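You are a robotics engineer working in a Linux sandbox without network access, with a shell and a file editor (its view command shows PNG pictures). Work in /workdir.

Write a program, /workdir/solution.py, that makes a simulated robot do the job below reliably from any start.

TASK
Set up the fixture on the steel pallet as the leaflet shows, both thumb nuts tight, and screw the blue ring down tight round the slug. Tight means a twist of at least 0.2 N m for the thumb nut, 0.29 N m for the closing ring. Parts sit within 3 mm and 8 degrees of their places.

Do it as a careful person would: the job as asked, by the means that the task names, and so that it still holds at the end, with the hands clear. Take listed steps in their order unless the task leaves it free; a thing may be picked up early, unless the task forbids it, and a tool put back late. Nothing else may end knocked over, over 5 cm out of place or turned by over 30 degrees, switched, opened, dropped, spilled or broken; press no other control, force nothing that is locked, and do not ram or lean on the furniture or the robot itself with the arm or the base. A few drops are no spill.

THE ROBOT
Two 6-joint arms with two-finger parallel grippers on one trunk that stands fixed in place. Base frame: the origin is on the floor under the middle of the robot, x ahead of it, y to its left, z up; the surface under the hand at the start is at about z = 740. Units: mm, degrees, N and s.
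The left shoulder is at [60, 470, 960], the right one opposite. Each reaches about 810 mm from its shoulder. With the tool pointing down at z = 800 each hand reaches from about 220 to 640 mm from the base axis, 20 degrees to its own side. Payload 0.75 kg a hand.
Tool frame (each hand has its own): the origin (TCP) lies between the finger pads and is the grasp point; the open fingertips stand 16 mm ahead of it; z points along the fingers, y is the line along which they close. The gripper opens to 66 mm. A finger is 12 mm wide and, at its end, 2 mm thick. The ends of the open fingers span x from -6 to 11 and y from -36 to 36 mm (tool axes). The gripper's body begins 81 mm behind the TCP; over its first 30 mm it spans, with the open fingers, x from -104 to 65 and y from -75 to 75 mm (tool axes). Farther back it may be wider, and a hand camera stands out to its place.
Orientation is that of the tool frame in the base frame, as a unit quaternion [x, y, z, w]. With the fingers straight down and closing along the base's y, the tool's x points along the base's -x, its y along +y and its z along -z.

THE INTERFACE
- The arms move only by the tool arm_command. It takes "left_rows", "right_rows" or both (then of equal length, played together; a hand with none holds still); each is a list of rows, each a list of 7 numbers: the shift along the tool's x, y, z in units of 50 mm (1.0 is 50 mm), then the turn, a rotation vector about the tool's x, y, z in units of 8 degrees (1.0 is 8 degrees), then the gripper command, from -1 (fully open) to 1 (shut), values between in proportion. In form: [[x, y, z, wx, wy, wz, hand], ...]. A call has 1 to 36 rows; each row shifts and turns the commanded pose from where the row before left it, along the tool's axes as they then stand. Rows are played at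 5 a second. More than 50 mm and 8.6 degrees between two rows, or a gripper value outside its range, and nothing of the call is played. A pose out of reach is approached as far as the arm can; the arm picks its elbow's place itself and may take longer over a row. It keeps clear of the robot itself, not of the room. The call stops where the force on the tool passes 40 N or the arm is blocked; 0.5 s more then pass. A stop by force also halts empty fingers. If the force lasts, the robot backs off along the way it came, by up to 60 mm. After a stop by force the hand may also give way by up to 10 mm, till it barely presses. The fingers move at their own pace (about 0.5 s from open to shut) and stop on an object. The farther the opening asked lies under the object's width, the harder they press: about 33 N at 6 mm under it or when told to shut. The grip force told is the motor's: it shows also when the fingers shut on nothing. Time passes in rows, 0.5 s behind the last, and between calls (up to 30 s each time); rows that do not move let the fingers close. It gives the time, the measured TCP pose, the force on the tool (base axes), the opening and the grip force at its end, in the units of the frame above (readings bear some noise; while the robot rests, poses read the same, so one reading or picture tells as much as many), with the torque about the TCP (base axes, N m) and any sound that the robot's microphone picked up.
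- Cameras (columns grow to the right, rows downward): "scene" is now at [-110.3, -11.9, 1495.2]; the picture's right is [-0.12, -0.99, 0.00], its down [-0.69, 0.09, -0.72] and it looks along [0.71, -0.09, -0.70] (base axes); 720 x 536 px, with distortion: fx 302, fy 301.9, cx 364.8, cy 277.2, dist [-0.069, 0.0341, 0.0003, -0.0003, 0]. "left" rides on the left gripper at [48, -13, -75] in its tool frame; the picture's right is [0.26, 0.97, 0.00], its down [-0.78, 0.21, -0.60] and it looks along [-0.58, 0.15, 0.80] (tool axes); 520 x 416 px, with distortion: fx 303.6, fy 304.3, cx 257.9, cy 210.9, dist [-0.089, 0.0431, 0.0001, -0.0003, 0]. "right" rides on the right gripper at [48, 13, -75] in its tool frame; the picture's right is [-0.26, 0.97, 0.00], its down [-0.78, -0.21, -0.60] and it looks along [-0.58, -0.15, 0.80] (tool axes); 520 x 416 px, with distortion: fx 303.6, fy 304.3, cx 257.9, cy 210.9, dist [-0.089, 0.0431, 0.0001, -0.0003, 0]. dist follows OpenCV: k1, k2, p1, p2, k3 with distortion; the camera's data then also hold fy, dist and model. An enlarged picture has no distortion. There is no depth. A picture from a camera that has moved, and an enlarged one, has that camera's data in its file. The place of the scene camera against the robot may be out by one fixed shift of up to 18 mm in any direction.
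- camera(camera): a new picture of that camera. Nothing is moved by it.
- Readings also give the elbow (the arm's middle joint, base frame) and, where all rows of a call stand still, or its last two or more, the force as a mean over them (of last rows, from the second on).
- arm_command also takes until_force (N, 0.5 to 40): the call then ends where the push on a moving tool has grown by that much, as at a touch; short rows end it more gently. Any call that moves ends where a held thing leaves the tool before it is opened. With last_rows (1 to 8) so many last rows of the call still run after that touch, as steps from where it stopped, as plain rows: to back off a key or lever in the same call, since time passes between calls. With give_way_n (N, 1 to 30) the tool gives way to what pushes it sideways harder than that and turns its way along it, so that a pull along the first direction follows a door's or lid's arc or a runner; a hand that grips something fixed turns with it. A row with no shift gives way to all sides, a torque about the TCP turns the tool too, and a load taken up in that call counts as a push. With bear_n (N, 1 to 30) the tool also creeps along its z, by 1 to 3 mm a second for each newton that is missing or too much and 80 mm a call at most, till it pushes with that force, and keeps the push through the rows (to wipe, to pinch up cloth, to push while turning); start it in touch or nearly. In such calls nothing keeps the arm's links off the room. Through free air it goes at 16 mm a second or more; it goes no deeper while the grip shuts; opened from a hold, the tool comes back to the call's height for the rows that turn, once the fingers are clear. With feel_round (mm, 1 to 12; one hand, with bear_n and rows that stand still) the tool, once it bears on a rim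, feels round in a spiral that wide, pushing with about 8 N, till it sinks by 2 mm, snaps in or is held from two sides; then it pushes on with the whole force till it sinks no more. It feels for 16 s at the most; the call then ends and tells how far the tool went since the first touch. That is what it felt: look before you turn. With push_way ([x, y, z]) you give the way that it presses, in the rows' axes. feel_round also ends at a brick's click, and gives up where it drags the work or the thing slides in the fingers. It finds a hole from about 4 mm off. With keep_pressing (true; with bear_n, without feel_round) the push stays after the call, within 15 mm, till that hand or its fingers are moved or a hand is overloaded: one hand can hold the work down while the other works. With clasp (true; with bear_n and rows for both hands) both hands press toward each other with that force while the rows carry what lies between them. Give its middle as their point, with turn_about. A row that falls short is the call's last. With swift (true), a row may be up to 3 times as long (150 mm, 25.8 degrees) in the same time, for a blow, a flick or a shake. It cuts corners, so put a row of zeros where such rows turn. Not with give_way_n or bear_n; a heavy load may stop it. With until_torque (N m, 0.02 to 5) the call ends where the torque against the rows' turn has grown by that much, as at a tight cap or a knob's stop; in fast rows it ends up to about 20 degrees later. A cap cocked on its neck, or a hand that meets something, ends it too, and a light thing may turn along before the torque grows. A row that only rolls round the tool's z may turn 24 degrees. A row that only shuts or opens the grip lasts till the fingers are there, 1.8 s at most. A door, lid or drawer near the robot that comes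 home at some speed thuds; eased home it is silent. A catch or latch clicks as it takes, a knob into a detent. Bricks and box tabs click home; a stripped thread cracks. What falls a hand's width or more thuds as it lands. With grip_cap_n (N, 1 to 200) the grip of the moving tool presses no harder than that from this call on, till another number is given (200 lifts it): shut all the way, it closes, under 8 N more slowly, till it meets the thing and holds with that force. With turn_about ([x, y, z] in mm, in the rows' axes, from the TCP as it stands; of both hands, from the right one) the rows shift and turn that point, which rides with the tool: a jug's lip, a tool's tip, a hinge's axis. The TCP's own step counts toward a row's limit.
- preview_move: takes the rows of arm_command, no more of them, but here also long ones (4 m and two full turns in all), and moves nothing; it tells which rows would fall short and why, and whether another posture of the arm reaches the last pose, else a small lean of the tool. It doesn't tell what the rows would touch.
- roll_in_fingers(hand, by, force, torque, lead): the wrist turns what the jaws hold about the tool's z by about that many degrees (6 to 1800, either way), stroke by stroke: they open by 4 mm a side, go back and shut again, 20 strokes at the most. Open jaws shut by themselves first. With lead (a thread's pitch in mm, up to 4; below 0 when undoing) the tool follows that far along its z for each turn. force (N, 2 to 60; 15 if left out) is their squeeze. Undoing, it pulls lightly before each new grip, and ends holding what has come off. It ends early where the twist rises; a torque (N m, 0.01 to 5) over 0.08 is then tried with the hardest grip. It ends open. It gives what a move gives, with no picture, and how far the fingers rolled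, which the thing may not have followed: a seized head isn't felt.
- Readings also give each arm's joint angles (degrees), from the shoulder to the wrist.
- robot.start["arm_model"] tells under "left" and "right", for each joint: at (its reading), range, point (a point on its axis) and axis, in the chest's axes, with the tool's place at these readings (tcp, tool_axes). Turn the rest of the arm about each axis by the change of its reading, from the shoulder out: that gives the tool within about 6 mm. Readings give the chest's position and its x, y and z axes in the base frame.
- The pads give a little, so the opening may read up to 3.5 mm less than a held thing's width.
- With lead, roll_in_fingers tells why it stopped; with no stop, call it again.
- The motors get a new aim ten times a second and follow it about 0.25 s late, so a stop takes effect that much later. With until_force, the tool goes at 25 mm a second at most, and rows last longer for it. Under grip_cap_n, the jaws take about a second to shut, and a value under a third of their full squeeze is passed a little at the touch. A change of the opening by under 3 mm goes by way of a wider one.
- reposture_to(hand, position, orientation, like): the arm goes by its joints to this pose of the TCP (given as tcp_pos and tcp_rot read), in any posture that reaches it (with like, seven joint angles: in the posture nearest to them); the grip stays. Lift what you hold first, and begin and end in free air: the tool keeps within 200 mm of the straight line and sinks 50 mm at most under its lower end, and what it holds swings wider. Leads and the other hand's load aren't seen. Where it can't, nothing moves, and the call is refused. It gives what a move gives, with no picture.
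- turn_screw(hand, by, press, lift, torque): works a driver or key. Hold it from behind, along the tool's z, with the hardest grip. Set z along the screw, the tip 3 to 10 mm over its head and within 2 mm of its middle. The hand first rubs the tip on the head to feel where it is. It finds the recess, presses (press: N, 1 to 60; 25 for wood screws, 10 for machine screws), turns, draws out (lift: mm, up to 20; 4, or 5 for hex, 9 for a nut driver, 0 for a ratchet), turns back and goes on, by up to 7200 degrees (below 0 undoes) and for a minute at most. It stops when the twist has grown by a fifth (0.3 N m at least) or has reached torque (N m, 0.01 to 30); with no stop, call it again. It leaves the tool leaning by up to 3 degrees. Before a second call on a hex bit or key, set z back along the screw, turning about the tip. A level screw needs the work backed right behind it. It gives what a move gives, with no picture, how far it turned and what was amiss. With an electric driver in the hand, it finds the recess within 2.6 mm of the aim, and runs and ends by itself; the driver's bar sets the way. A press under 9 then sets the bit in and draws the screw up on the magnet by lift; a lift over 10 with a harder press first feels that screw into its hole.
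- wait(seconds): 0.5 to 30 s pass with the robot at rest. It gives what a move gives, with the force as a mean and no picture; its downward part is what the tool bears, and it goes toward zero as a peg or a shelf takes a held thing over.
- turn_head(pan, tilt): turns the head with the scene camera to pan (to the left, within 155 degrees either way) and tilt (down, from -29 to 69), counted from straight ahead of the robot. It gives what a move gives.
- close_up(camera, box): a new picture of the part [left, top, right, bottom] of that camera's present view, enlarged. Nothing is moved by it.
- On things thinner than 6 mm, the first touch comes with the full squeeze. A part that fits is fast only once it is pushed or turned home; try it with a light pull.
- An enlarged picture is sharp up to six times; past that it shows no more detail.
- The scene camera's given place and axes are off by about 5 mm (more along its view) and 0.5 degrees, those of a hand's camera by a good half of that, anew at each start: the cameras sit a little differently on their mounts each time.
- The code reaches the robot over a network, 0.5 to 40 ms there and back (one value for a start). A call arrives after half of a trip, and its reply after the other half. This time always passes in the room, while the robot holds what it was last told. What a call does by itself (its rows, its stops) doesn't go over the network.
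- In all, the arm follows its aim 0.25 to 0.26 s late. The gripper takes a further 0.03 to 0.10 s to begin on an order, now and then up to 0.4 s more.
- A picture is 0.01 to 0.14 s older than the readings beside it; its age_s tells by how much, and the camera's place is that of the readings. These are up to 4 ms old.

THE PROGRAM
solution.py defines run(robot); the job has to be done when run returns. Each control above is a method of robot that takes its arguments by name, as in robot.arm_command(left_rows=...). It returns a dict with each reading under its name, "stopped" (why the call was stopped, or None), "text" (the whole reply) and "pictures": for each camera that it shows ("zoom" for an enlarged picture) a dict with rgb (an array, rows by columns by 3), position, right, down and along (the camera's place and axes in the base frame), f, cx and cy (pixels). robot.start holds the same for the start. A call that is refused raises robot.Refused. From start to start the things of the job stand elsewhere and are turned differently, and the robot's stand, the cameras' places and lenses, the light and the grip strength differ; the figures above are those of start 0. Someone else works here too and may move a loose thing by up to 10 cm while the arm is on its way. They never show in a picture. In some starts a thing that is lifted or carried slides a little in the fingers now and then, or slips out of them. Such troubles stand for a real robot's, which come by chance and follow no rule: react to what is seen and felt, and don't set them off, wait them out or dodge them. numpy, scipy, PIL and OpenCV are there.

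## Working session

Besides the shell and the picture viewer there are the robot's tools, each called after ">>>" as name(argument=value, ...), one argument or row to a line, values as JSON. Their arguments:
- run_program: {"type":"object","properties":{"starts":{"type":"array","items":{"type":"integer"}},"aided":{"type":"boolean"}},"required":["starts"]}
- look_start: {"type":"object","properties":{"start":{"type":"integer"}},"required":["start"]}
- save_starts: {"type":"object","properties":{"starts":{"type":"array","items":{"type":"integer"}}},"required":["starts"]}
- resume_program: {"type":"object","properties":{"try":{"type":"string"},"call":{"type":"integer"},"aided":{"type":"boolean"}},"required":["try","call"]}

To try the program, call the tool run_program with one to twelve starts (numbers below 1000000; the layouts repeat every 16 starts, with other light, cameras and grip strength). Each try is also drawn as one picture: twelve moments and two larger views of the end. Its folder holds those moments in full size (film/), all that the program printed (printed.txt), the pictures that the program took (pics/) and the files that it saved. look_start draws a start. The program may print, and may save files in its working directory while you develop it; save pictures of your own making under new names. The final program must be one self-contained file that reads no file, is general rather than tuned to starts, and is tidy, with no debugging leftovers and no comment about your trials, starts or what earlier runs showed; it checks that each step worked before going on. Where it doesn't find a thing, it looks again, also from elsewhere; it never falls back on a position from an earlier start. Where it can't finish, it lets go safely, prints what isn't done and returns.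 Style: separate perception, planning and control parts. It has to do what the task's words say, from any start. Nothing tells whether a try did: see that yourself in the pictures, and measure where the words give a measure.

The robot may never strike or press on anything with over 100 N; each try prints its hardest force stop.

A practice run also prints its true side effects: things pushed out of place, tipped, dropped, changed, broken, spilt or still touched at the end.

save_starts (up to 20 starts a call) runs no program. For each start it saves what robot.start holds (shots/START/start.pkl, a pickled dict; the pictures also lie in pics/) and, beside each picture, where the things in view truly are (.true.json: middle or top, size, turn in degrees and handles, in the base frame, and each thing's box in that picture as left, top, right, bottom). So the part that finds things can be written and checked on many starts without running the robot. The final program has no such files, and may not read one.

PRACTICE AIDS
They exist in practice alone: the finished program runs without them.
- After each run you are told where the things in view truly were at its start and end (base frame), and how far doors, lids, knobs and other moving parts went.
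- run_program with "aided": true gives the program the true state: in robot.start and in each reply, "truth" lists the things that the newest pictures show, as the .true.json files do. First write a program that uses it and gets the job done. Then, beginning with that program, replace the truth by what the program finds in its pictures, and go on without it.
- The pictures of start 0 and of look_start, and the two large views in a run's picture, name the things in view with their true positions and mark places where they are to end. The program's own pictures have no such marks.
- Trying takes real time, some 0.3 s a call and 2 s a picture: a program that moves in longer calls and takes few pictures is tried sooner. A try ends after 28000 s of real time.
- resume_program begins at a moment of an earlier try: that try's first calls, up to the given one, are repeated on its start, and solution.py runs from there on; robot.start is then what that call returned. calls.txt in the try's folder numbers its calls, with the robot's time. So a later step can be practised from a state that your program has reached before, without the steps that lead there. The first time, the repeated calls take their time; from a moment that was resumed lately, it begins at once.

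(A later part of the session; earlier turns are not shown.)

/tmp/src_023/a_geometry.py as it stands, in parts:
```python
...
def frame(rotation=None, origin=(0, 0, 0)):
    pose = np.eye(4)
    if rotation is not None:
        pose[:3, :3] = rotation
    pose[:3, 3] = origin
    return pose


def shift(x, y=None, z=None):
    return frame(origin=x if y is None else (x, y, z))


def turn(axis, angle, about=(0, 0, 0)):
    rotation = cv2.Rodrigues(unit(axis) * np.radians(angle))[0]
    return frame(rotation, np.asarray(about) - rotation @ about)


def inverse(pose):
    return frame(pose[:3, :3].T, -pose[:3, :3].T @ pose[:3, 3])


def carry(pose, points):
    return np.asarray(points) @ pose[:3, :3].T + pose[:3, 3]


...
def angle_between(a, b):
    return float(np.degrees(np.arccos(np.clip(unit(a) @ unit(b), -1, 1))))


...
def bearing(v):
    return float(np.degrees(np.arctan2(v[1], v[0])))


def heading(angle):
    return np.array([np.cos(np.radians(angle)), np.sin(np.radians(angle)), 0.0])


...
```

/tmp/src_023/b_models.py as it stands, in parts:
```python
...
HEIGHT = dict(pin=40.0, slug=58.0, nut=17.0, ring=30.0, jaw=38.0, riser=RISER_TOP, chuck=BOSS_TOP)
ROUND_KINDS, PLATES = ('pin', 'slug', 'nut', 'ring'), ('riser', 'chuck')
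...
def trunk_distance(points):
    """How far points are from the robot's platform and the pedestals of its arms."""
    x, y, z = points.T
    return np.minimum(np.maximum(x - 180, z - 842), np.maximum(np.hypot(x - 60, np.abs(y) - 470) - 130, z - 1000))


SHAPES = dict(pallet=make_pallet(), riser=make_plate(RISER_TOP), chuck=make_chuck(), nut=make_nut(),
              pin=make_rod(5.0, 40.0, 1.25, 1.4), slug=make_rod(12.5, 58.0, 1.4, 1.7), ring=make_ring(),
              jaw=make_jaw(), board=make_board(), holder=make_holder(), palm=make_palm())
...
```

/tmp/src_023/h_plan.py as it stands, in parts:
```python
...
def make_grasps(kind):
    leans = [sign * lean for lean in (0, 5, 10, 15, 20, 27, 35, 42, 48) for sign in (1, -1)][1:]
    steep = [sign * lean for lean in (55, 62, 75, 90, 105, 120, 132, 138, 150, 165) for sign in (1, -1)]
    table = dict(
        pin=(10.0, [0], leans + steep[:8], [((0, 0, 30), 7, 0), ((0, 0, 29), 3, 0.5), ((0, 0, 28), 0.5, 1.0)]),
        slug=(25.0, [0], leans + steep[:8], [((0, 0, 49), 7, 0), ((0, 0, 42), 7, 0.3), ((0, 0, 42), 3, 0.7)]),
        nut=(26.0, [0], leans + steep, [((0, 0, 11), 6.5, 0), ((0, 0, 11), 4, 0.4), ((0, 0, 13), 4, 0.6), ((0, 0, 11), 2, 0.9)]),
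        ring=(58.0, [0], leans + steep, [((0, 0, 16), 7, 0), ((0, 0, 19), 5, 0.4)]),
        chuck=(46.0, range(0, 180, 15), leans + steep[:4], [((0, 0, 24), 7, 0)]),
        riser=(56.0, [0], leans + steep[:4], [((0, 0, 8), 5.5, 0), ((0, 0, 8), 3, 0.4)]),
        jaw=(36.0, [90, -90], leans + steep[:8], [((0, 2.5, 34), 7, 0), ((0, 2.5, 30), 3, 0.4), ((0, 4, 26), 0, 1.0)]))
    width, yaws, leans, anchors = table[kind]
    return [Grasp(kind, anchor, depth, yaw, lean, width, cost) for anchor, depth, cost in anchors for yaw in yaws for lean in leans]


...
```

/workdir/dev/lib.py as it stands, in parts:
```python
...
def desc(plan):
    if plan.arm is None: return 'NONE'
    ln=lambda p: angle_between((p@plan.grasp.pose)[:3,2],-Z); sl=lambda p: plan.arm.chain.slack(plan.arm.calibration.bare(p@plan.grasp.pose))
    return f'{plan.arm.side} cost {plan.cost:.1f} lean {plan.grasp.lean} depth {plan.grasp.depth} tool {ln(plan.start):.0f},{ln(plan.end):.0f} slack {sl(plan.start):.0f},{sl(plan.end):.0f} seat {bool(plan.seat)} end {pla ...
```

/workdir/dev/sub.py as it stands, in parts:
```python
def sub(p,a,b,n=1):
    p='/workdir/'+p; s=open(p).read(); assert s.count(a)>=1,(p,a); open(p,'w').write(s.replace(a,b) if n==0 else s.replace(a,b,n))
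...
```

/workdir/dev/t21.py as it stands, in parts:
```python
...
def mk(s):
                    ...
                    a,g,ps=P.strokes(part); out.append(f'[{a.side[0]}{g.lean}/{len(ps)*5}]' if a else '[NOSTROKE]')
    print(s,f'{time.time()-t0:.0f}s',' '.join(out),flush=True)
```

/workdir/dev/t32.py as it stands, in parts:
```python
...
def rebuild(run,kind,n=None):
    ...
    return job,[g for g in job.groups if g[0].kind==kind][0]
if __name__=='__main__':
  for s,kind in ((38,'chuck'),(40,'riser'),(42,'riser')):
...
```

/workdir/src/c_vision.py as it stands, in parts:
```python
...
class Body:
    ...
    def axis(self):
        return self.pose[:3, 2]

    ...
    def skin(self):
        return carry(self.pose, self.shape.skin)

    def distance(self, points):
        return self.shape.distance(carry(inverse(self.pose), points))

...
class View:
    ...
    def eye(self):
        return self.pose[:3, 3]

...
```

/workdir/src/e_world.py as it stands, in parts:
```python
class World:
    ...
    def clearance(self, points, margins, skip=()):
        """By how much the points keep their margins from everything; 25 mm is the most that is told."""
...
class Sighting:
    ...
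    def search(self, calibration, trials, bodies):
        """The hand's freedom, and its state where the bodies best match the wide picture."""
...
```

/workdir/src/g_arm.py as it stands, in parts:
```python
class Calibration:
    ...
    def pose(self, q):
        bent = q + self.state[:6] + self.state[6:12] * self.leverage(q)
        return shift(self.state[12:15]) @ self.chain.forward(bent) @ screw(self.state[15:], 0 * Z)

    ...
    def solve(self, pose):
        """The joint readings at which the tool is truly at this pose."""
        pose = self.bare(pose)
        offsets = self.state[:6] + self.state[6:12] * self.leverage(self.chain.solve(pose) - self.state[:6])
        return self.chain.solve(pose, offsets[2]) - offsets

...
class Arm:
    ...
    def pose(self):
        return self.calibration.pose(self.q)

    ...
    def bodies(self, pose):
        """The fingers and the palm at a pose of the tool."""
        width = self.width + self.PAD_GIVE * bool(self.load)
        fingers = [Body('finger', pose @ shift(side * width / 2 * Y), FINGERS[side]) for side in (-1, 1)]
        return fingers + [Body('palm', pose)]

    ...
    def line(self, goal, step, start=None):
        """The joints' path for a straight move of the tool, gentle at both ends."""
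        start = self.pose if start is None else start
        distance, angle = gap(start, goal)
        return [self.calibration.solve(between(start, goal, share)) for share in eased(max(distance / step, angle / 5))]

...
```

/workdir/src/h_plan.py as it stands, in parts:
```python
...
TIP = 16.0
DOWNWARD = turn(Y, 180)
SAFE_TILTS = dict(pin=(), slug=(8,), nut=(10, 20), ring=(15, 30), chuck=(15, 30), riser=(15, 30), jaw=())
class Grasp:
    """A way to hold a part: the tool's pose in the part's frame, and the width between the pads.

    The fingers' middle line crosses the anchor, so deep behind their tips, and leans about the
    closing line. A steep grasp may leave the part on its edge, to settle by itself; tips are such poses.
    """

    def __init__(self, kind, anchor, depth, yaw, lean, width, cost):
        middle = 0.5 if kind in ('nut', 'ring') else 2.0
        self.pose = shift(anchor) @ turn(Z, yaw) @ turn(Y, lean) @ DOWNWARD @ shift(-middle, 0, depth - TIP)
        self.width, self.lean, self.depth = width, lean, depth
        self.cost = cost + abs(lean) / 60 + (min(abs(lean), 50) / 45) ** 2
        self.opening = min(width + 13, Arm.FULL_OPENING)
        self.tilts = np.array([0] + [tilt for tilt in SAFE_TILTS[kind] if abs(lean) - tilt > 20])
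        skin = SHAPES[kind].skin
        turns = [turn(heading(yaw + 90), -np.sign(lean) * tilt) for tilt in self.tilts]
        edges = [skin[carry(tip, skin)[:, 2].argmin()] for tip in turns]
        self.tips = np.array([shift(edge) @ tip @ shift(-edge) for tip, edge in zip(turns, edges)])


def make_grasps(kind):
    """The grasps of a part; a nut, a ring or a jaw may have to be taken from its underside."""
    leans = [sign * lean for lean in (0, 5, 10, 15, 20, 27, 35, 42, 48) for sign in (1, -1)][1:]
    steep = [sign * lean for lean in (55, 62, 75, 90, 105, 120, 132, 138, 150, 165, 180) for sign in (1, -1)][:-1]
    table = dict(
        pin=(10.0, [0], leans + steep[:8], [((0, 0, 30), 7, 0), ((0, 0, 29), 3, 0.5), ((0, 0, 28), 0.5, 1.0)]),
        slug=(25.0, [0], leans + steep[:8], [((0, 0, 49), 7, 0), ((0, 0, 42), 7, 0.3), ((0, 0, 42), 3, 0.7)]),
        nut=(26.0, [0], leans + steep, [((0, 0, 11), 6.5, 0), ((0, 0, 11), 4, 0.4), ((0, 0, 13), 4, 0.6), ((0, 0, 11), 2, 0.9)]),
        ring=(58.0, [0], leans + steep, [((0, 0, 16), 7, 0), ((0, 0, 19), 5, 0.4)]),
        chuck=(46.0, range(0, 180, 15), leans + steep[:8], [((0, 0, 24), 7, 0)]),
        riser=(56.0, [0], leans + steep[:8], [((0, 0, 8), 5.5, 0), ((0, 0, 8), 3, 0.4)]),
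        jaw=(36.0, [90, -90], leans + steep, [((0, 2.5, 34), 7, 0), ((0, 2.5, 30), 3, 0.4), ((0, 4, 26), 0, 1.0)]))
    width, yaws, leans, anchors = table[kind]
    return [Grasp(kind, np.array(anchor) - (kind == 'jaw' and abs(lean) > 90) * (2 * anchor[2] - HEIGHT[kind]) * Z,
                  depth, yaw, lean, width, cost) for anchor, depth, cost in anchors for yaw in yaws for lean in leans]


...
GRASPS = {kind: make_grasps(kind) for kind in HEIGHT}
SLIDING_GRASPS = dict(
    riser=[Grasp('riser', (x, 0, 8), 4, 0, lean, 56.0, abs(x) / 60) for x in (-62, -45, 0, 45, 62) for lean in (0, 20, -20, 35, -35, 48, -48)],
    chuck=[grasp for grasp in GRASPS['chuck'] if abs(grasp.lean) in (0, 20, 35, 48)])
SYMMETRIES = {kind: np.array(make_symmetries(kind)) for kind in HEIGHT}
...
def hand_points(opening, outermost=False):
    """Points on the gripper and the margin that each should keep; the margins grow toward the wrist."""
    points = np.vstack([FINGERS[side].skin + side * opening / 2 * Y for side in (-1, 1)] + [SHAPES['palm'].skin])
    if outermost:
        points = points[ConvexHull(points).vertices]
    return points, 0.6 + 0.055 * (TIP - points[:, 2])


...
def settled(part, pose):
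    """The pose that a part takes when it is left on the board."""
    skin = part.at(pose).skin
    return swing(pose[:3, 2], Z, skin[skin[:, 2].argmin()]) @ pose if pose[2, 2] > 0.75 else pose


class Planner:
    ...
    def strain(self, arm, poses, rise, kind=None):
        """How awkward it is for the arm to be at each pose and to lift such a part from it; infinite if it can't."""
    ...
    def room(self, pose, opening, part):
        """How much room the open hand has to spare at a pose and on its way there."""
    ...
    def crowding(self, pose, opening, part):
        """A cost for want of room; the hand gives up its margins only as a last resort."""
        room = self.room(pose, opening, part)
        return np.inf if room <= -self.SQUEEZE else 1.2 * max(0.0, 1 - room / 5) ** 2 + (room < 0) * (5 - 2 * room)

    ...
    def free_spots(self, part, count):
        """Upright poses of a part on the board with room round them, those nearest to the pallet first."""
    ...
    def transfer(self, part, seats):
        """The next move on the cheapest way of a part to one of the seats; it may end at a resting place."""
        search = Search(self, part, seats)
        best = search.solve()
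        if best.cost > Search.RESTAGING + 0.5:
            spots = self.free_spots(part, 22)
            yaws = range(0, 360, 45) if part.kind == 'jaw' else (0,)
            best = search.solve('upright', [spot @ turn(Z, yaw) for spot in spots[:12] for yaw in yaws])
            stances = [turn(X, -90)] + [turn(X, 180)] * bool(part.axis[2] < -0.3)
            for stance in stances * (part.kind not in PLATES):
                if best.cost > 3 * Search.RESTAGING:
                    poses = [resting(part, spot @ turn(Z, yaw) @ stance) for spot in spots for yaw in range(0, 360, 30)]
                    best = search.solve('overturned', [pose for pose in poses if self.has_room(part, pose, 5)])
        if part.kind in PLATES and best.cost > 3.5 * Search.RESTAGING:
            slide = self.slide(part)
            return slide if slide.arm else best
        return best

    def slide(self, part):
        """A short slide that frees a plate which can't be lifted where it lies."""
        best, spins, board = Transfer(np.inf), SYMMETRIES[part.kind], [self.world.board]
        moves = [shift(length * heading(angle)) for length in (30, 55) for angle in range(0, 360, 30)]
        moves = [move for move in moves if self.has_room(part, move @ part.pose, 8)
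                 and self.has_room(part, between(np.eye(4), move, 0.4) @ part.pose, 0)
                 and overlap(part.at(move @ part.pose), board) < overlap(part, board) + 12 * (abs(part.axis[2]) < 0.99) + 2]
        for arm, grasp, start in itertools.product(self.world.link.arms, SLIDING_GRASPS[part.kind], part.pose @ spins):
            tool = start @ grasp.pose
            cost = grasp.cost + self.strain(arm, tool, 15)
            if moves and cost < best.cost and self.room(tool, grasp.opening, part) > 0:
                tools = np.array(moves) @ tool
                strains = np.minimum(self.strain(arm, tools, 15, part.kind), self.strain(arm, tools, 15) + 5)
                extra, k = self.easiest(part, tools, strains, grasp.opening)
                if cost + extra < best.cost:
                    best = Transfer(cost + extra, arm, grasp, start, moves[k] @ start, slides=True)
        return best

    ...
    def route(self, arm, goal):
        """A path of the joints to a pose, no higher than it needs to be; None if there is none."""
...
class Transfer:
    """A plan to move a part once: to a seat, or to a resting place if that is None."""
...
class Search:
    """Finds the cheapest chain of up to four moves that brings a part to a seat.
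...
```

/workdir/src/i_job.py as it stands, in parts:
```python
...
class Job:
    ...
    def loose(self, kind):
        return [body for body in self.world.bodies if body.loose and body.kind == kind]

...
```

```bash
cd /workdir/dev; cat > t33.py <<'E'
from t32 import *
job,seats=rebuild('026_start40','riser'); P=job.handler.planner; part=job.loose('riser')[0]; w=job.world
print(part.pose, part.skin[:,2].min(), w.board.pose)
arm=job.link.arms[1]
for g in [g for g in GRASPS['riser']+SLIDING_GRASPS['riser'] if g.lean==0]:
  for sp in SYMMETRIES['riser'][:2]:
    t=part.pose@sp@g.pose
    pts,m=hand_points(g.opening); p=carry(t,pts)
    c=w.terrain.clearance(p)-m; k=c.argmin()
    print(g.pose[:3,3],g.depth,'terr',c[k].round(1),pts[k],p[k].round(),'trunk',(trunk_distance(p)-m).min().round(1),[(b.kind,(b.distance(p)-m).min().round(1)) for b in w.bodies if b is not part and (b.distance(p)-m).min()<5])
E
python3 t33.py
```

```text
[[ -0.24  -0.92  -0.3  297.79]
 [  0.97  -0.25  -0.    -4.95]
 [ -0.08  -0.29   0.95 755.52]
 [  0.     0.     0.     1.  ]] 741.8251481534425 [[ -0.    -1.    -0.   453.68]
 [  1.    -0.     0.   -97.36]
 [ -0.    -0.     1.   758.  ]
 [  0.     0.     0.     1.  ]]
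[ 2.   0.  18.5] 5.5 terr 7.2 [-2.5 33.3 16. ] [265.  -9. 748.] trunk -14.3 []
[ 2.   0.  18.5] 5.5 terr 7.1 [  7.6 -33.3  16. ] [265.  -8. 748.] trunk -14.5 []
[ 2.  0. 21.] 3 terr 9.6 [-2.5 33.3 16. ] [264.  -9. 750.] trunk -14.6 []
[ 2.  0. 21.] 3 terr 9.5 [  7.6 -33.3  16. ] [264.  -8. 750.] trunk -13.1 []
[-60.   0.  20.] 4 terr 13.3 [-2.5 33.3 16. ] [280. -69. 754.] trunk -1.0 []
[-60.   0.  20.] 4 terr 3.8 [  7.6 -33.3  16. ] [250.  52. 744.] trunk -27.7 []
[-43.   0.  20.] 4 terr 12.0 [-2.5 33.3 16. ] [276. -53. 753.] trunk -3.9 []
[-43.   0.  20.] 4 terr 5.1 [  7.6 -33.3  16. ] [254.  36. 746.] trunk -23.6 []
[ 2.  0. 20.] 4 terr 8.6 [-2.5 33.3 16. ] [265.  -9. 749.] trunk -14.8 []
[ 2.  0. 20.] 4 terr 8.5 [  7.6 -33.3  16. ] [265.  -8. 749.] trunk -14.0 []
[47.  0. 20.] 4 terr 5.2 [-2.5 33.3 16. ] [254.  35. 746.] trunk -21.7 []
[47.  0. 20.] 4 terr 12.0 [  7.6 -33.3  16. ] [275. -51. 753.] trunk -4.1 []
[64.  0. 20.] 4 terr 3.9 [-2.5 33.3 16. ] [250.  51. 744.] trunk -25.8 []
[64.  0. 20.] 4 terr 13.2 [  7.6 -33.3  16. ] [279. -68. 754.] trunk 0.0 []
```

```bash
cd /workdir; cat dev/drops.py; python3 dev/drops.py 2>&1 | tail -30; cat dev/sum.py; cat dev/build.py
```

```text
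import glob,pickle,re,numpy as np,sys
np.set_printoptions(precision=0,suppress=True)
for f in sorted(glob.glob('/workdir/runs/0[1-9]*/log.pkl')):
    try: R=pickle.load(open(f,'rb'))['rec']
    except Exception: continue
    for i,(n,kw,r) in enumerate(R):
        if r.get('stopped') and 'left the tool' in r['stopped']:
            s='left' if 'left_rows' in kw else 'right'
            j=max(k for k in range(i) if R[k][1].get('grip_cap_n') and s+'_rows' in R[k][1])
            p0,p=np.array(R[j][2][s+'_tcp_pos']),np.array(r[s+'_tcp_pos'])
            print(f.split('/')[-2],'w%.0f'%R[j][2][s+'_gripper_width'],'calls',i-j,'dt %.1f'%(r['t']-R[j][2]['t']),'moved',p-p0,re.findall(r'row \d+',r['text']),len(kw[s+'_rows']))
017_start14 w25 calls 1 dt 7.4 moved [ 7. -2. -4.] ['row 17'] 18
017_start14 w25 calls 1 dt 2.1 moved [-23. -15.  -1.] ['row 5'] 18
017_start14 w4 calls 2 dt 2.9 moved [29. 28. 25.] ['row 7'] 10
017_start14 w25 calls 1 dt 7.0 moved [-3. 10.  0.] ['row 18'] 18
017_start14 w23 calls 12 dt 10.5 moved [ 8. -7.  2.] ['row 1'] 1
021_start15 w35 calls 1 dt 2.5 moved [-0.  3. 89.] ['row 8'] 36
021_start2 w25 calls 1 dt 2.8 moved [-28.  14.  83.] ['row 10'] 34
024_start27 w46 calls 2 dt 5.7 moved [ -71. -142.   90.] ['row 14'] 22
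024_start27 w25 calls 1 dt 3.0 moved [ 2.  4. 99.] ['row 9'] 32
025_start37 w56 calls 1 dt 2.3 moved [-0.  2. 19.] ['row 7'] 7
025_start37 w34 calls 1 dt 2.3 moved [  1.   3. 109.] ['row 8'] 19
025_start37 w57 calls 1 dt 2.7 moved [-11.  -2. 124.] ['row 9'] 11
import sys,glob,re,pickle
for d in sorted(sum((glob.glob(f'/workdir/runs/{a}*/') for a in sys.argv[1:]),[])):
    L=open(d+'log.txt').read().split('\n'); print('==',d.split('/')[-2])
    out=[]
    for l in L:
        if l.startswith('PLAN'): w=l.split(); out.append(f'{w[1]}{"" if "seat True" in l else ">"}')
        elif l.startswith('SETBACK'): out.append('['+l[8:]+']')
        elif l.startswith(('DROP','FAILED')): out.append(l.split()[0])
        elif l.startswith('BORNE'): out.append('T%.2f'%float(l.split()[-1]))
        elif l.startswith('SCREW'): out.append('('+' '.join(l.split()[-3:])+')')
        elif l.startswith('   enter'): out[-1]+='.'
        elif 'Traceback' in l or 'Error' in l: out.append(l)
        elif l.startswith('   CALL') and ('thud' in l or 'crack' in l): out.append('THUD' if 'thud' in l else 'CRACK')
    print(' '.join(out))
    try:
        T=pickle.load(open(d+'log.pkl','rb'))['truth']; last={}
        for n,t in T:
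            if abs(t['centre'][2]-825)<3 and 'jaw' in t['name'] or 'nut' in t['name'] and t['centre'][2]>800 or 'ring' in t['name']: last[(t['name'][:9],round(t['centre'][0]/8),round(t['centre'][1]/8))]=(n,t)
        print('   tilts',[(k[0],t['tilt'],t['centre'][2]) for k,(n,t) in last.items() if t['centre'][2]>800 and n>len(T)*0 and t['centre'][2]<834 and (t['tilt']>2)])
    except Exception as e: print(e)
import sys,glob
src=''.join(open(f).read() for f in sorted(glob.glob('/workdir/src/[a-z]_*.py')))
if len(sys.argv)>1:
    src="import os\nos.environ['OPENBLAS_NUM_THREADS']='1'\n"+src+'\n_run = globals().get("run")\ndef main(robot): _run(robot)\n'+open('/workdir/dev/hooks.py').read()+''.join(open(f'/workdir/dev/{a}.py').read() for a in sys.argv[1:] if a!='-')
open('/workdir/solution.py','w').write(src)
```

```bash
cd /workdir/dev; cat > t33.py <<'E'
from t32 import *
job,seats=rebuild('026_start38','chuck'); P=job.handler.planner; part=job.loose('chuck')[0]; w=job.world
spots=P.free_spots(part,22); print([(s[:2,3].round(),round(bearing(s[:3,0]))) for s in spots])
S=Search(P,part,seats); b=S.solve('upright',spots[:12]); print(desc(b))
for k,(arm,g) in enumerate(S.holds):
    if np.isfinite(S.costs[0,0,k]): print(arm.side,g.lean,g.tilts,S.costs[0,0,k],S.costs[1,2:,k])
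print(np.isfinite(S.costs[1,1]).sum(), S.costs[1,1].min(), S.costs[0,2:].min(1))
E
python3 t33.py | cut -c1-250 | head -30
```

```text
[(array([435.,  90.]), 180), (array([515.,  49.]), 90), (array([435., 150.]), 180), (array([ 514., -211.]), 90), (array([515., 109.]), 90), (array([315., -30.]), 90), (array([375., 130.]), 90), (array([ 454., -231.]), 90)]
NONE
left -90 [ 0 15 30] 3.3882367942528537 [inf inf inf inf inf inf inf inf]
right 90 [ 0 15 30] 1.5548976875097709 [inf inf inf inf inf inf inf inf]
right -90 [ 0 15 30] 2.079546601446277 [inf inf inf inf inf inf inf inf]
right 75 [ 0 15 30] 3.6086004762679 [inf inf inf inf inf inf inf inf]
right 90 [ 0 15 30] 1.0775835415404975 [inf inf inf inf inf inf inf inf]
right -90 [ 0 15 30] 0.4423286451369288 [inf inf inf inf inf inf inf inf]
right -75 [ 0 15 30] 1.7902865477005538 [inf inf inf inf inf inf inf inf]
right -90 [ 0 15 30] 1.2522546809786748 [inf inf inf inf inf inf inf inf]
201 0.0011459031941320214 [0.   0.16 0.   0.   0.03 0.   0.   0.  ]
```

```bash
cd /workdir; cp -r src /tmp/src_026; cat dev/sub.py; cat > /tmp/ed.py <<'E'
import sys; sys.path.insert(0,'/workdir/dev')
from sub import *
p='/workdir/src/h_plan.py'
sub(p,'''    closing line. A steep grasp may leave the part on its edge, to settle by itself; tips are such poses.
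    """

    def __init__(self, kind, anchor, depth, yaw, lean, width, cost):
        middle = 0.5 if kind in ('nut', 'ring') else 2.0
        self.pose = shift(anchor) @ turn(Z, yaw) @ turn(Y, lean) @ DOWNWARD @ shift(-middle, 0, depth - TIP)
''','''    closing line. A pinch takes a plate that stands on edge, across its thickness. A pinch or a steep
    grasp may leave the part on its edge, to settle by itself; tips are such poses.
    """

    def __init__(self, kind, anchor, depth, yaw, lean, width, cost, pinch=False):
        middle = 0.5 if kind in ('nut', 'ring') else 2.0
        self.pose = (shift(anchor) @ turn(X, 90 * pinch) @ turn(Z, yaw) @ turn(Y, lean) @ DOWNWARD
                     @ shift(-middle, 0, depth - TIP))
''')
sub(p,'''        self.tilts = np.array([0] + [tilt for tilt in SAFE_TILTS[kind] if abs(lean) - tilt > 20])
        skin = SHAPES[kind].skin
        turns = [turn(heading(yaw + 90), -np.sign(lean) * tilt) for tilt in self.tilts]
''','''        self.tilts = np.array([42, 55] if pinch else [0] + [tilt for tilt in SAFE_TILTS[kind] if abs(lean) - tilt > 20])
        skin = SHAPES[kind].skin
        turns = [turn(X if pinch else np.sign(lean) * heading(yaw + 90), -tilt) for tilt in self.tilts]
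''')
sub(p,'''        chuck=(46.0, range(0, 180, 15), leans + steep[:8], [((0, 0, 24), 7, 0)]),''','''        chuck=(46.0, range(0, 180, 15), leans + steep[:4], [((0, 0, 24), 7, 0)]),''')
sub(p,'''    return [Grasp(kind, np.array(anchor) - (kind == 'jaw' and abs(lean) > 90) * (2 * anchor[2] - HEIGHT[kind]) * Z,
                  depth, yaw, lean, width, cost) for anchor, depth, cost in anchors for yaw in yaws for lean in leans]
''','''    grasps = [Grasp(kind, np.array(anchor) - (kind == 'jaw' and abs(lean) > 90) * (2 * anchor[2] - HEIGHT[kind]) * Z,
                    depth, yaw, lean, width, cost) for anchor, depth, cost in anchors for yaw in yaws for lean in leans]
    return grasps + [Grasp(kind, (0, -21, HEIGHT[kind] / 2), 7, 0, lean, HEIGHT[kind], 1.0, pinch=True)
                     for lean in (0, 20, -20, 35, -35) * (kind in PLATES)]
''')
sub(p,"if pose[2, 2] > 0.75 else pose","if pose[2, 2] > 0.5 else pose")
sub(p,'''            stances = [turn(X, -90)] + [turn(X, 180)] * bool(part.axis[2] < -0.3)
            for stance in stances * (part.kind not in PLATES):
''','''            stances = [('overturned', turn(X, -90))] + [('overturned', turn(X, 180))] * bool(part.axis[2] < -0.3)
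            for role, stance in [('upright', np.eye(4))] if part.kind in PLATES else stances:
''')
sub(p,"best = search.solve('overturned', [pose","best = search.solve(role, [pose")
sub(p,'''            cost = grasp.cost + self.strain(arm, tool, 15)
            if moves and cost < best.cost and self.room(tool, grasp.opening, part) > 0:
''','''            cost = grasp.cost + self.strain(arm, tool, 15)
            if moves and cost < best.cost:
                cost += self.crowding(tool, grasp.opening, part)
            if moves and cost < best.cost:
''')
E
python3 /tmp/ed.py; cd dev; cat > t33.py <<'E'
from t32 import *
for s,kind in ((38,'chuck'),(40,'riser'),(42,'riser')):
    job,seats=rebuild(f'026_start{s}',kind); P=job.handler.planner; part=job.loose(kind)[0]
    t0=time.time(); p=P.transfer(part,seats); print(desc(p),p.slides,p.grasp and p.grasp.width,time.time()-t0)
E
python3 t33.py; python3 -c "import mujoco" ; python3 -c "import pybullet"
```

```text
def sub(p,a,b,n=1):
    p='/workdir/'+p; s=open(p).read(); assert s.count(a)>=1,(p,a); open(p,'w').write(s.replace(a,b) if n==0 else s.replace(a,b,n))
def cut(p,a,b,new):
    "replace from start of a up to start of b (None: end)"
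    p='/workdir/'+p; s=open(p).read(); i=s.index(a); j=len(s) if b is None else s.index(b,i+1); open(p,'w').write(s[:i]+new+s[j:])
NONE False None 2.5744805335998535
NONE False None 2.3310091495513916
NONE False None 1.968092918395996Traceback (most recent call last):
  File "/tmp/ed.py", line 4, in <module>
    sub(p,'''    closing line. A steep grasp may leave the part on its edge, to settle by itself; tips are such poses.
    ~~~^^^^^^^^^^^^^^^^^^^^^^^^^^^^^^^^^^^^^^^^^^^^^^^^^^^^^^^^^^^^^^^^^^^^^^^^^^^^^^^^^^^^^^^^^^^^^^^^^^^^^^^^^^^^^^^
        """
        ^^^
    ...<11 lines>...
                         @ shift(-middle, 0, depth - TIP))
                         ^^^^^^^^^^^^^^^^^^^^^^^^^^^^^^^^^
    ''')
    ^^^^
  File "/workdir/dev/sub.py", line 2, in sub
    p='/workdir/'+p; s=open(p).read(); assert s.count(a)>=1,(p,a); open(p,'w').write(s.replace(a,b) if n==0 else s.replace(a,b,n))
                       ~~~~^^^
FileNotFoundError: [Errno 2] No such file or directory: '/workdir//workdir/src/h_plan.py'
Traceback (most recent call last):
  File "<string>", line 1, in <module>
    import pybullet
ModuleNotFoundError: No module named 'pybullet'
```

```bash
cd /workdir; sed -i "s#p='/workdir/src/h_plan.py'#p='src/h_plan.py'#" /tmp/ed.py; python3 /tmp/ed.py; cd dev; python3 t33.py; python3 -c "import mujoco; print(mujoco.__version__)"
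```

```text
right cost 7.5 lean 20 depth 7 tool 20,40 slack 37,14 seat False end [ 441.97 -230.5   780.94] [-0.82  0.    0.57] False 36.0 2.755974054336548
right cost 10.2 lean 0 depth 4 tool 18,18 slack 138,108 seat False end [312.79  21.04 755.52] [-0.3  -0.    0.95] True 56.0 2.497432231903076
left cost 9.6 lean 20 depth 7 tool 42,40 slack 103,146 seat False end [438.08 174.76 780.94] [ 0.82 -0.    0.57] False 14.0 2.8302857875823975
3.10.0
```

```bash
cd /workdir/dev; cat > t34.py <<'E'
import os; os.environ['OPENBLAS_NUM_THREADS']='1'
from t21 import *
import mujoco
def geoms(kind):
    cyl=lambda r,a,b,x=0: f'<geom type="cylinder" size="{r/1e3} {(b-a)/2e3}" pos="{x/1e3} 0 {(a+b)/2e3}"/>'
    box=lambda l,w,a,b: f'<geom type="box" size="{l/2e3} {w/2e3} {(b-a)/2e3}" pos="0 0 {(a+b)/2e3}"/>'
    if kind=='jaw':
        return ''.join(f'<geom type="box" size="0.0025 0.0030 0.019" pos="{.0155*np.cos(a)} {.0155*np.sin(a)} 0.019" euler="0 0 {np.degrees(a)}"/>' for a in np.radians(np.linspace(18,162,8)))
    return dict(pallet=box(170,100,0,22)+cyl(4,22,69,62)+cyl(4,22,69,-62),board=box(539,299,-18,0),holder=box(80,28,0,20),riser=box(150,56,0,14),chuck=box(150,56,0,12)+cyl(23,12,36),
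      nut=cyl(13,5.5,17)+cyl(8,0,5.5),ring=cyl(29,0,26)+cyl(26,26,30),pin=cyl(5,0,40),slug=cyl(12.5,0,58))[kind]
def drop(w,part,pose,vel,rnd):
    def at(p): q=Rotation.from_matrix(p[:3,:3]).as_quat(); return f'pos="{p[0,3]/1e3} {p[1,3]/1e3} {p[2,3]/1e3}" quat="{q[3]} {q[0]} {q[1]} {q[2]}"'
    xml='<mujoco><option timestep="0.001" cone="elliptic"/><default><geom density="2700" condim="6" friction="0.5 0.003 0.0002" solref="0.004 1"/></default><worldbody><geom type="box" size="0.35 0.7 0.02" pos="0.565 0 0.72"/><geom type="plane" size="3 3 1"/>'
    xml+=''.join(f'<body {at(b.pose)}>{geoms(b.kind)}</body>' for b in w.bodies if b is not part)+f'<body {at(pose)}><freejoint/>{geoms(part.kind)}</body></worldbody></mujoco>'
    m=mujoco.MjModel.from_xml_string(xml); d=mujoco.MjData(m); d.qvel[:3]=vel/1e3; d.qvel[3:]=rnd.normal(0,1.0,3)
    mujoco.mj_step(m,d,3000)
    q=d.qpos; return frame(Rotation.from_quat([*q[4:7],q[3]]).as_matrix(),q[:3]*1e3)
if __name__=='__main__':
  kinds=sys.argv[1].split(','); N=int(sys.argv[2])
  for s in map(int,sys.argv[3:]):
    job=mk(s); w=job.world; P=job.handler.planner; rnd=np.random.default_rng(s)
    for seats in job.groups:
        for it in range(8):
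            empty=[x for x in seats if not x.part]
            if not empty: break
            plan,part=min(((P.transfer(p,empty),p) for p in job.loose(seats[0].kind)),key=lambda e:e[0].cost)
            if part.kind in kinds and not plan.slides:
                arm=plan.arm; part.pose=plan.start; arm.q=arm.calibration.solve(shift(20*Z*(part.kind in PLATES))@plan.start@plan.grasp.pose); arm.load=part; arm.hold=inverse(plan.grasp.pose); arm.opening=0
                arm.link.reading[arm.side+'_gripper_width']=plan.grasp.width
                path=P.route(arm,shift(Z*(plan.seat.hover if plan.seat else 18))@plan.end@plan.grasp.pose); arm.load=None
                poses=[arm.calibration.pose(q)@arm.hold for q in [arm.q]+path]
                for n in range(N):
                    k=min(len(poses)-1,int(rnd.uniform(1,16))); t0=time.time()
                    part.pose=drop(w,part,poses[k],(poses[k]-poses[k-1])[:3,3]*5*(k<len(poses)-1),rnd); pose=part.pose
                    p=P.transfer(part,empty) if part.middle[2]>700 else Transfer(np.inf)
                    print(s,part.kind,f'k{k}/{len(poses)} h{poses[k][2,3]-758:.0f}',part.middle.round(),f'tilt {angle_between(part.axis,Z):.0f}','->','NONE' if p.arm is None else f'{p.cost:.1f}'+' slide'*p.slides+' pinch'*(p.grasp.width in (14,36) and part.kind in PLATES),f'{time.time()-t0:.0f}s',flush=True)
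                    if p.arm is None: pickle.dump((s,[(b.kind,b.pose,b.loose) for b in w.bodies],w.bodies.index(part)),open(f'/tmp/none_{part.kind}_{s}_{it}_{n}.pkl','wb'))
            part.pose=plan.end if plan.seat else settled(part,plan.end)
            if plan.seat is not None: plan.seat.part=part; part.loose=False
E
(python3 t34.py riser,chuck 5 0 1 2 3 4 5 6 7 > /tmp/d1.txt 2>&1 &  python3 t34.py riser,chuck 5 8 9 10 11 12 13 14 15 > /tmp/d2.txt 2>&1; wait); cat /tmp/d1.txt /tmp/d2.txt | wc -l; grep -h -E "NONE|slide|pinch|Error" /tmp/d1.txt /tmp/d2.txt
```

```text
175
1 riser k8/15 h92 [495.  63. 808.] tilt 90 -> 8.6 pinch 5s
2 riser k10/15 h92 [526.  -4. 777.] tilt 152 -> NONE 2s
2 chuck k11/19 h74 [537.  52. 784.] tilt 102 -> 2.7 slide pinch 3s
4 riser k10/14 h89 [465.  66. 808.] tilt 90 -> 7.0 pinch 3s
4 riser k7/14 h90 [483. 123. 787.] tilt 0 -> NONE 2s
5 chuck k9/14 h89 [540. 131. 776.] tilt 180 -> NONE 3s
5 chuck k8/14 h89 [529. 147. 784.] tilt 102 -> 7.0 pinch 3s
6 chuck k9/14 h93 [488. -31. 776.] tilt 180 -> NONE 3s
8 riser k7/11 h89 [424. -86. 808.] tilt 90 -> 6.5 pinch 3s
8 chuck k4/10 h82 [326. -90. 776.] tilt 180 -> NONE 3s
8 chuck k8/10 h89 [648. -97. 766.] tilt 102 -> NONE 3s
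8 chuck k6/10 h90 [343. -88. 776.] tilt 180 -> NONE 3s
9 riser k14/18 h90 [511.  20. 779.] tilt 146 -> NONE 2s
9 riser k11/18 h88 [478.  75. 787.] tilt 0 -> NONE 2s
9 chuck k8/14 h89 [563.  39. 776.] tilt 180 -> NONE 3s
10 riser k9/15 h92 [537.  38. 778.] tilt 161 -> 6.7 slide 2s
11 chuck k15/17 h89 [336. 152. 776.] tilt 180 -> NONE 3s
12 riser k14/22 h94 [436.  14. 807.] tilt 53 -> NONE 2s
12 chuck k12/22 h83 [506.  18. 784.] tilt 102 -> 2.5 slide pinch 3s
13 chuck k15/17 h89 [316.  48. 776.] tilt 180 -> NONE 3s
14 riser k13/19 h90 [434.  87. 787.] tilt 0 -> NONE 2s
14 chuck k7/13 h83 [520.  32. 776.] tilt 180 -> NONE 3s
15 riser k9/15 h93 [465.  55. 808.] tilt 60 -> 18.6 pinch 2s
15 riser k9/15 h93 [464.  54. 808.] tilt 60 -> NONE 2s
15 chuck k12/18 h89 [520.  46. 784.] tilt 102 -> NONE 3s
```

```bash
cd /workdir; (cd dev; python3 t21.py 0 1 2 3 4 5 6 7 > /tmp/p1.txt & python3 t21.py 8 9 10 11 12 13 14 15 > /tmp/p2.txt; wait; cat /tmp/p1.txt /tmp/p2.txt | cut -c1-330); python3 dev/build.py -
```

```text
0 3s pin:r0.0(0,0) pin:l0.6(10,10) riser:l2.1(20,20) chuck:l1.7(14,27) nut:r0.2(0,0) [r0/305] nut:r0.7(5,5) [l0/305] jaw:r0.4(0,0) jaw:r0.8(0,0) slug:r0.9(15,15) ring:r0.5(25,0) [r0/305]
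1 6s pin:r0.2(5,5) pin:r0.9(20,20) riser:l1.9(15,15) chuck:l1.2(27,27) nut:r0.1(0,0) [r0/305] nut:r2.0(27,27) [l0/305] jaw:r1.8(15,15) jaw:r2.0(20,20) slug:r9.6(4,0)>t90 slug:r4.4(42,48) ring:r0.5(15,15) [r-10/125]
2 15s pin:r0.1(0,0) pin:r0.3(10,10) riser:l3.3(27,27) chuck:l2.2(27,27) nut:r0.2(2,0) [r0/305] nut:r9.9(31,42)>t20 nut:r1.0(15,15) [l-5/135] jaw:r0.7(5,5) jaw:r1.0(5,5) slug:r8.8(36,47)>t8 slug:r0.4(5,5) ring:r0.1(5,5) [r0/310]
3 5s pin:l0.0(0,0) pin:r1.2(27,27) riser:l0.8(13,0) chuck:l0.3(10,10) nut:r0.1(0,0) [l0/305] nut:r2.2(27,27) [l0/305] jaw:r2.6(27,27) jaw:r3.1(20,20) slug:l0.1(0,0) ring:l0.0(0,0) [l0/305]
4 11s pin:l0.1(0,0) pin:l0.3(10,10) riser:l0.6(0,0) chuck:l6.3(36,25)>t30 chuck:l0.1(5,5) nut:r0.9(10,10) [r-10/135] nut:r4.4(35,35) [l0/310] jaw:r2.8(0,0)> jaw:l0.6(0,0) jaw:r3.0(0,0)> jaw:l0.7(5,5) slug:l0.3(5,5) ring:r1.4(27,27) [l0/305]
5 6s pin:l0.0(0,0) pin:l0.7(15,15) riser:l0.6(0,0) chuck:l0.0(0,0) nut:l1.2(16,15) [l0/305] nut:r1.4(20,20) [l0/310] jaw:l2.8(20,20) jaw:r3.0(10,10)> jaw:l0.4(0,0) slug:r2.3(0,0)> slug:l0.1(0,0) ring:l1.0(20,20) [l0/305]
6 3s pin:r0.1(5,5) pin:r0.8(15,15) riser:l1.5(15,15) chuck:l1.3(27,27) nut:r0.1(0,0) [r0/310] nut:r0.3(5,5) [l0/305] jaw:r0.4(0,0) jaw:r0.8(0,0) slug:r0.3(5,5) ring:r3.1(19,42) [r0/310]
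7 3s pin:l0.2(5,5) pin:l1.8(20,20) riser:l1.6(6,15) chuck:l0.6(15,15) nut:r0.1(0,0) [r0/305] nut:r0.5(5,5) [l0/305] jaw:r0.4(0,0) jaw:r0.8(0,0) slug:r0.1(0,0) ring:r1.9(12,27) [r0/305]
8 13s pin:r0.0(0,0) pin:r0.7(15,15) riser:l6.4(31,5)> riser:r1.2(0,0) chuck:l6.9(37,40)>t15 chuck:r0.0(0,0) nut:r0.1(0,0) [r0/305] nut:l1.2(20,20) [r0/305] jaw:r0.4(0,0) jaw:r0.8(0,0) slug:r9.3(15,15)>t90 slug:r4.1(48,42) ring:r0.0(0,0) [r0/305]
9 2s pin:l0.2(5,5) pin:l0.9(20,20) riser:l1.3(15,15) chuck:l0.9(20,20) nut:l0.1(0,0) [l0/305] nut:r0.1(0,0) [r0/305] jaw:r1.9(20,20) jaw:r2.1(20,20) slug:r1.0(15,15) ring:r0.8(20,20) [l-10/125]
10 5s pin:l0.4(10,10) pin:l1.5(20,20) riser:l1.9(15,15) chuck:l0.8(15,15) nut:r0.2(0,0) [r0/305] nut:r2.1(27,27) [l0/305] jaw:r2.1(20,20) jaw:r2.4(20,20) slug:r1.2(15,15) ring:r9.5(43,45)>t30 ring:r0.6(15,15) [l-20/135]
11 6s pin:l0.0(0,0) pin:l0.3(5,5) riser:l0.6(0,0) chuck:l0.1(0,0) nut:l1.0(5,5) [l0/310] nut:r2.3(0,0)> nut:l0.1(0,0) [l0/305] jaw:l0.5(0,0) jaw:r2.7(0,0)> jaw:l0.4(0,0) slug:l0.1(0,0) ring:l1.5(27,27) [l0/310]
12 4s pin:r0.0(0,0) pin:r0.3(10,10) riser:l2.2(28,20) chuck:l3.5(35,35) nut:r0.1(0,0) [r0/305] nut:r0.5(5,5) [l0/310] jaw:r0.4(0,0) jaw:r0.8(0,0) slug:r0.1(0,0) ring:r0.5(15,15) [r0/305]
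13 11s pin:l0.0(0,0) pin:l0.0(0,0) riser:l0.5(0,0) chuck:l0.1(0,0) nut:r1.2(20,20) [l0/305] nut:l7.3(25,42)>t20 nut:l0.1(0,0) [l0/305] jaw:r2.7(27,27) jaw:r2.8(0,0)> jaw:l0.5(0,0) slug:r1.2(20,20) ring:r1.5(3,27) [l0/305]
14 19s pin:l0.0(0,0) pin:l0.1(0,0) riser:l0.4(0,0) chuck:l3.2(35,35) nut:r0.1(0,0) [l0/305] nut:r15.5(41,48)>t90 nut:l5.9(50,42) [l0/310] jaw:r2.4(20,20) jaw:r2.8(20,20) slug:l0.3(0,0) ring:r0.6(15,15) [l0/305]
15 6s pin:l0.2(5,5) pin:l0.8(20,20) riser:l1.3(0,0)> riser:l1.3(10,10) chuck:l0.4(10,10) nut:r0.1(0,0) [r0/310] nut:r2.1(27,27) [l0/305] jaw:r1.8(15,15) jaw:r2.0(15,15) slug:r0.9(15,15) ring:l2.8(35,35) [l-10/135]
```

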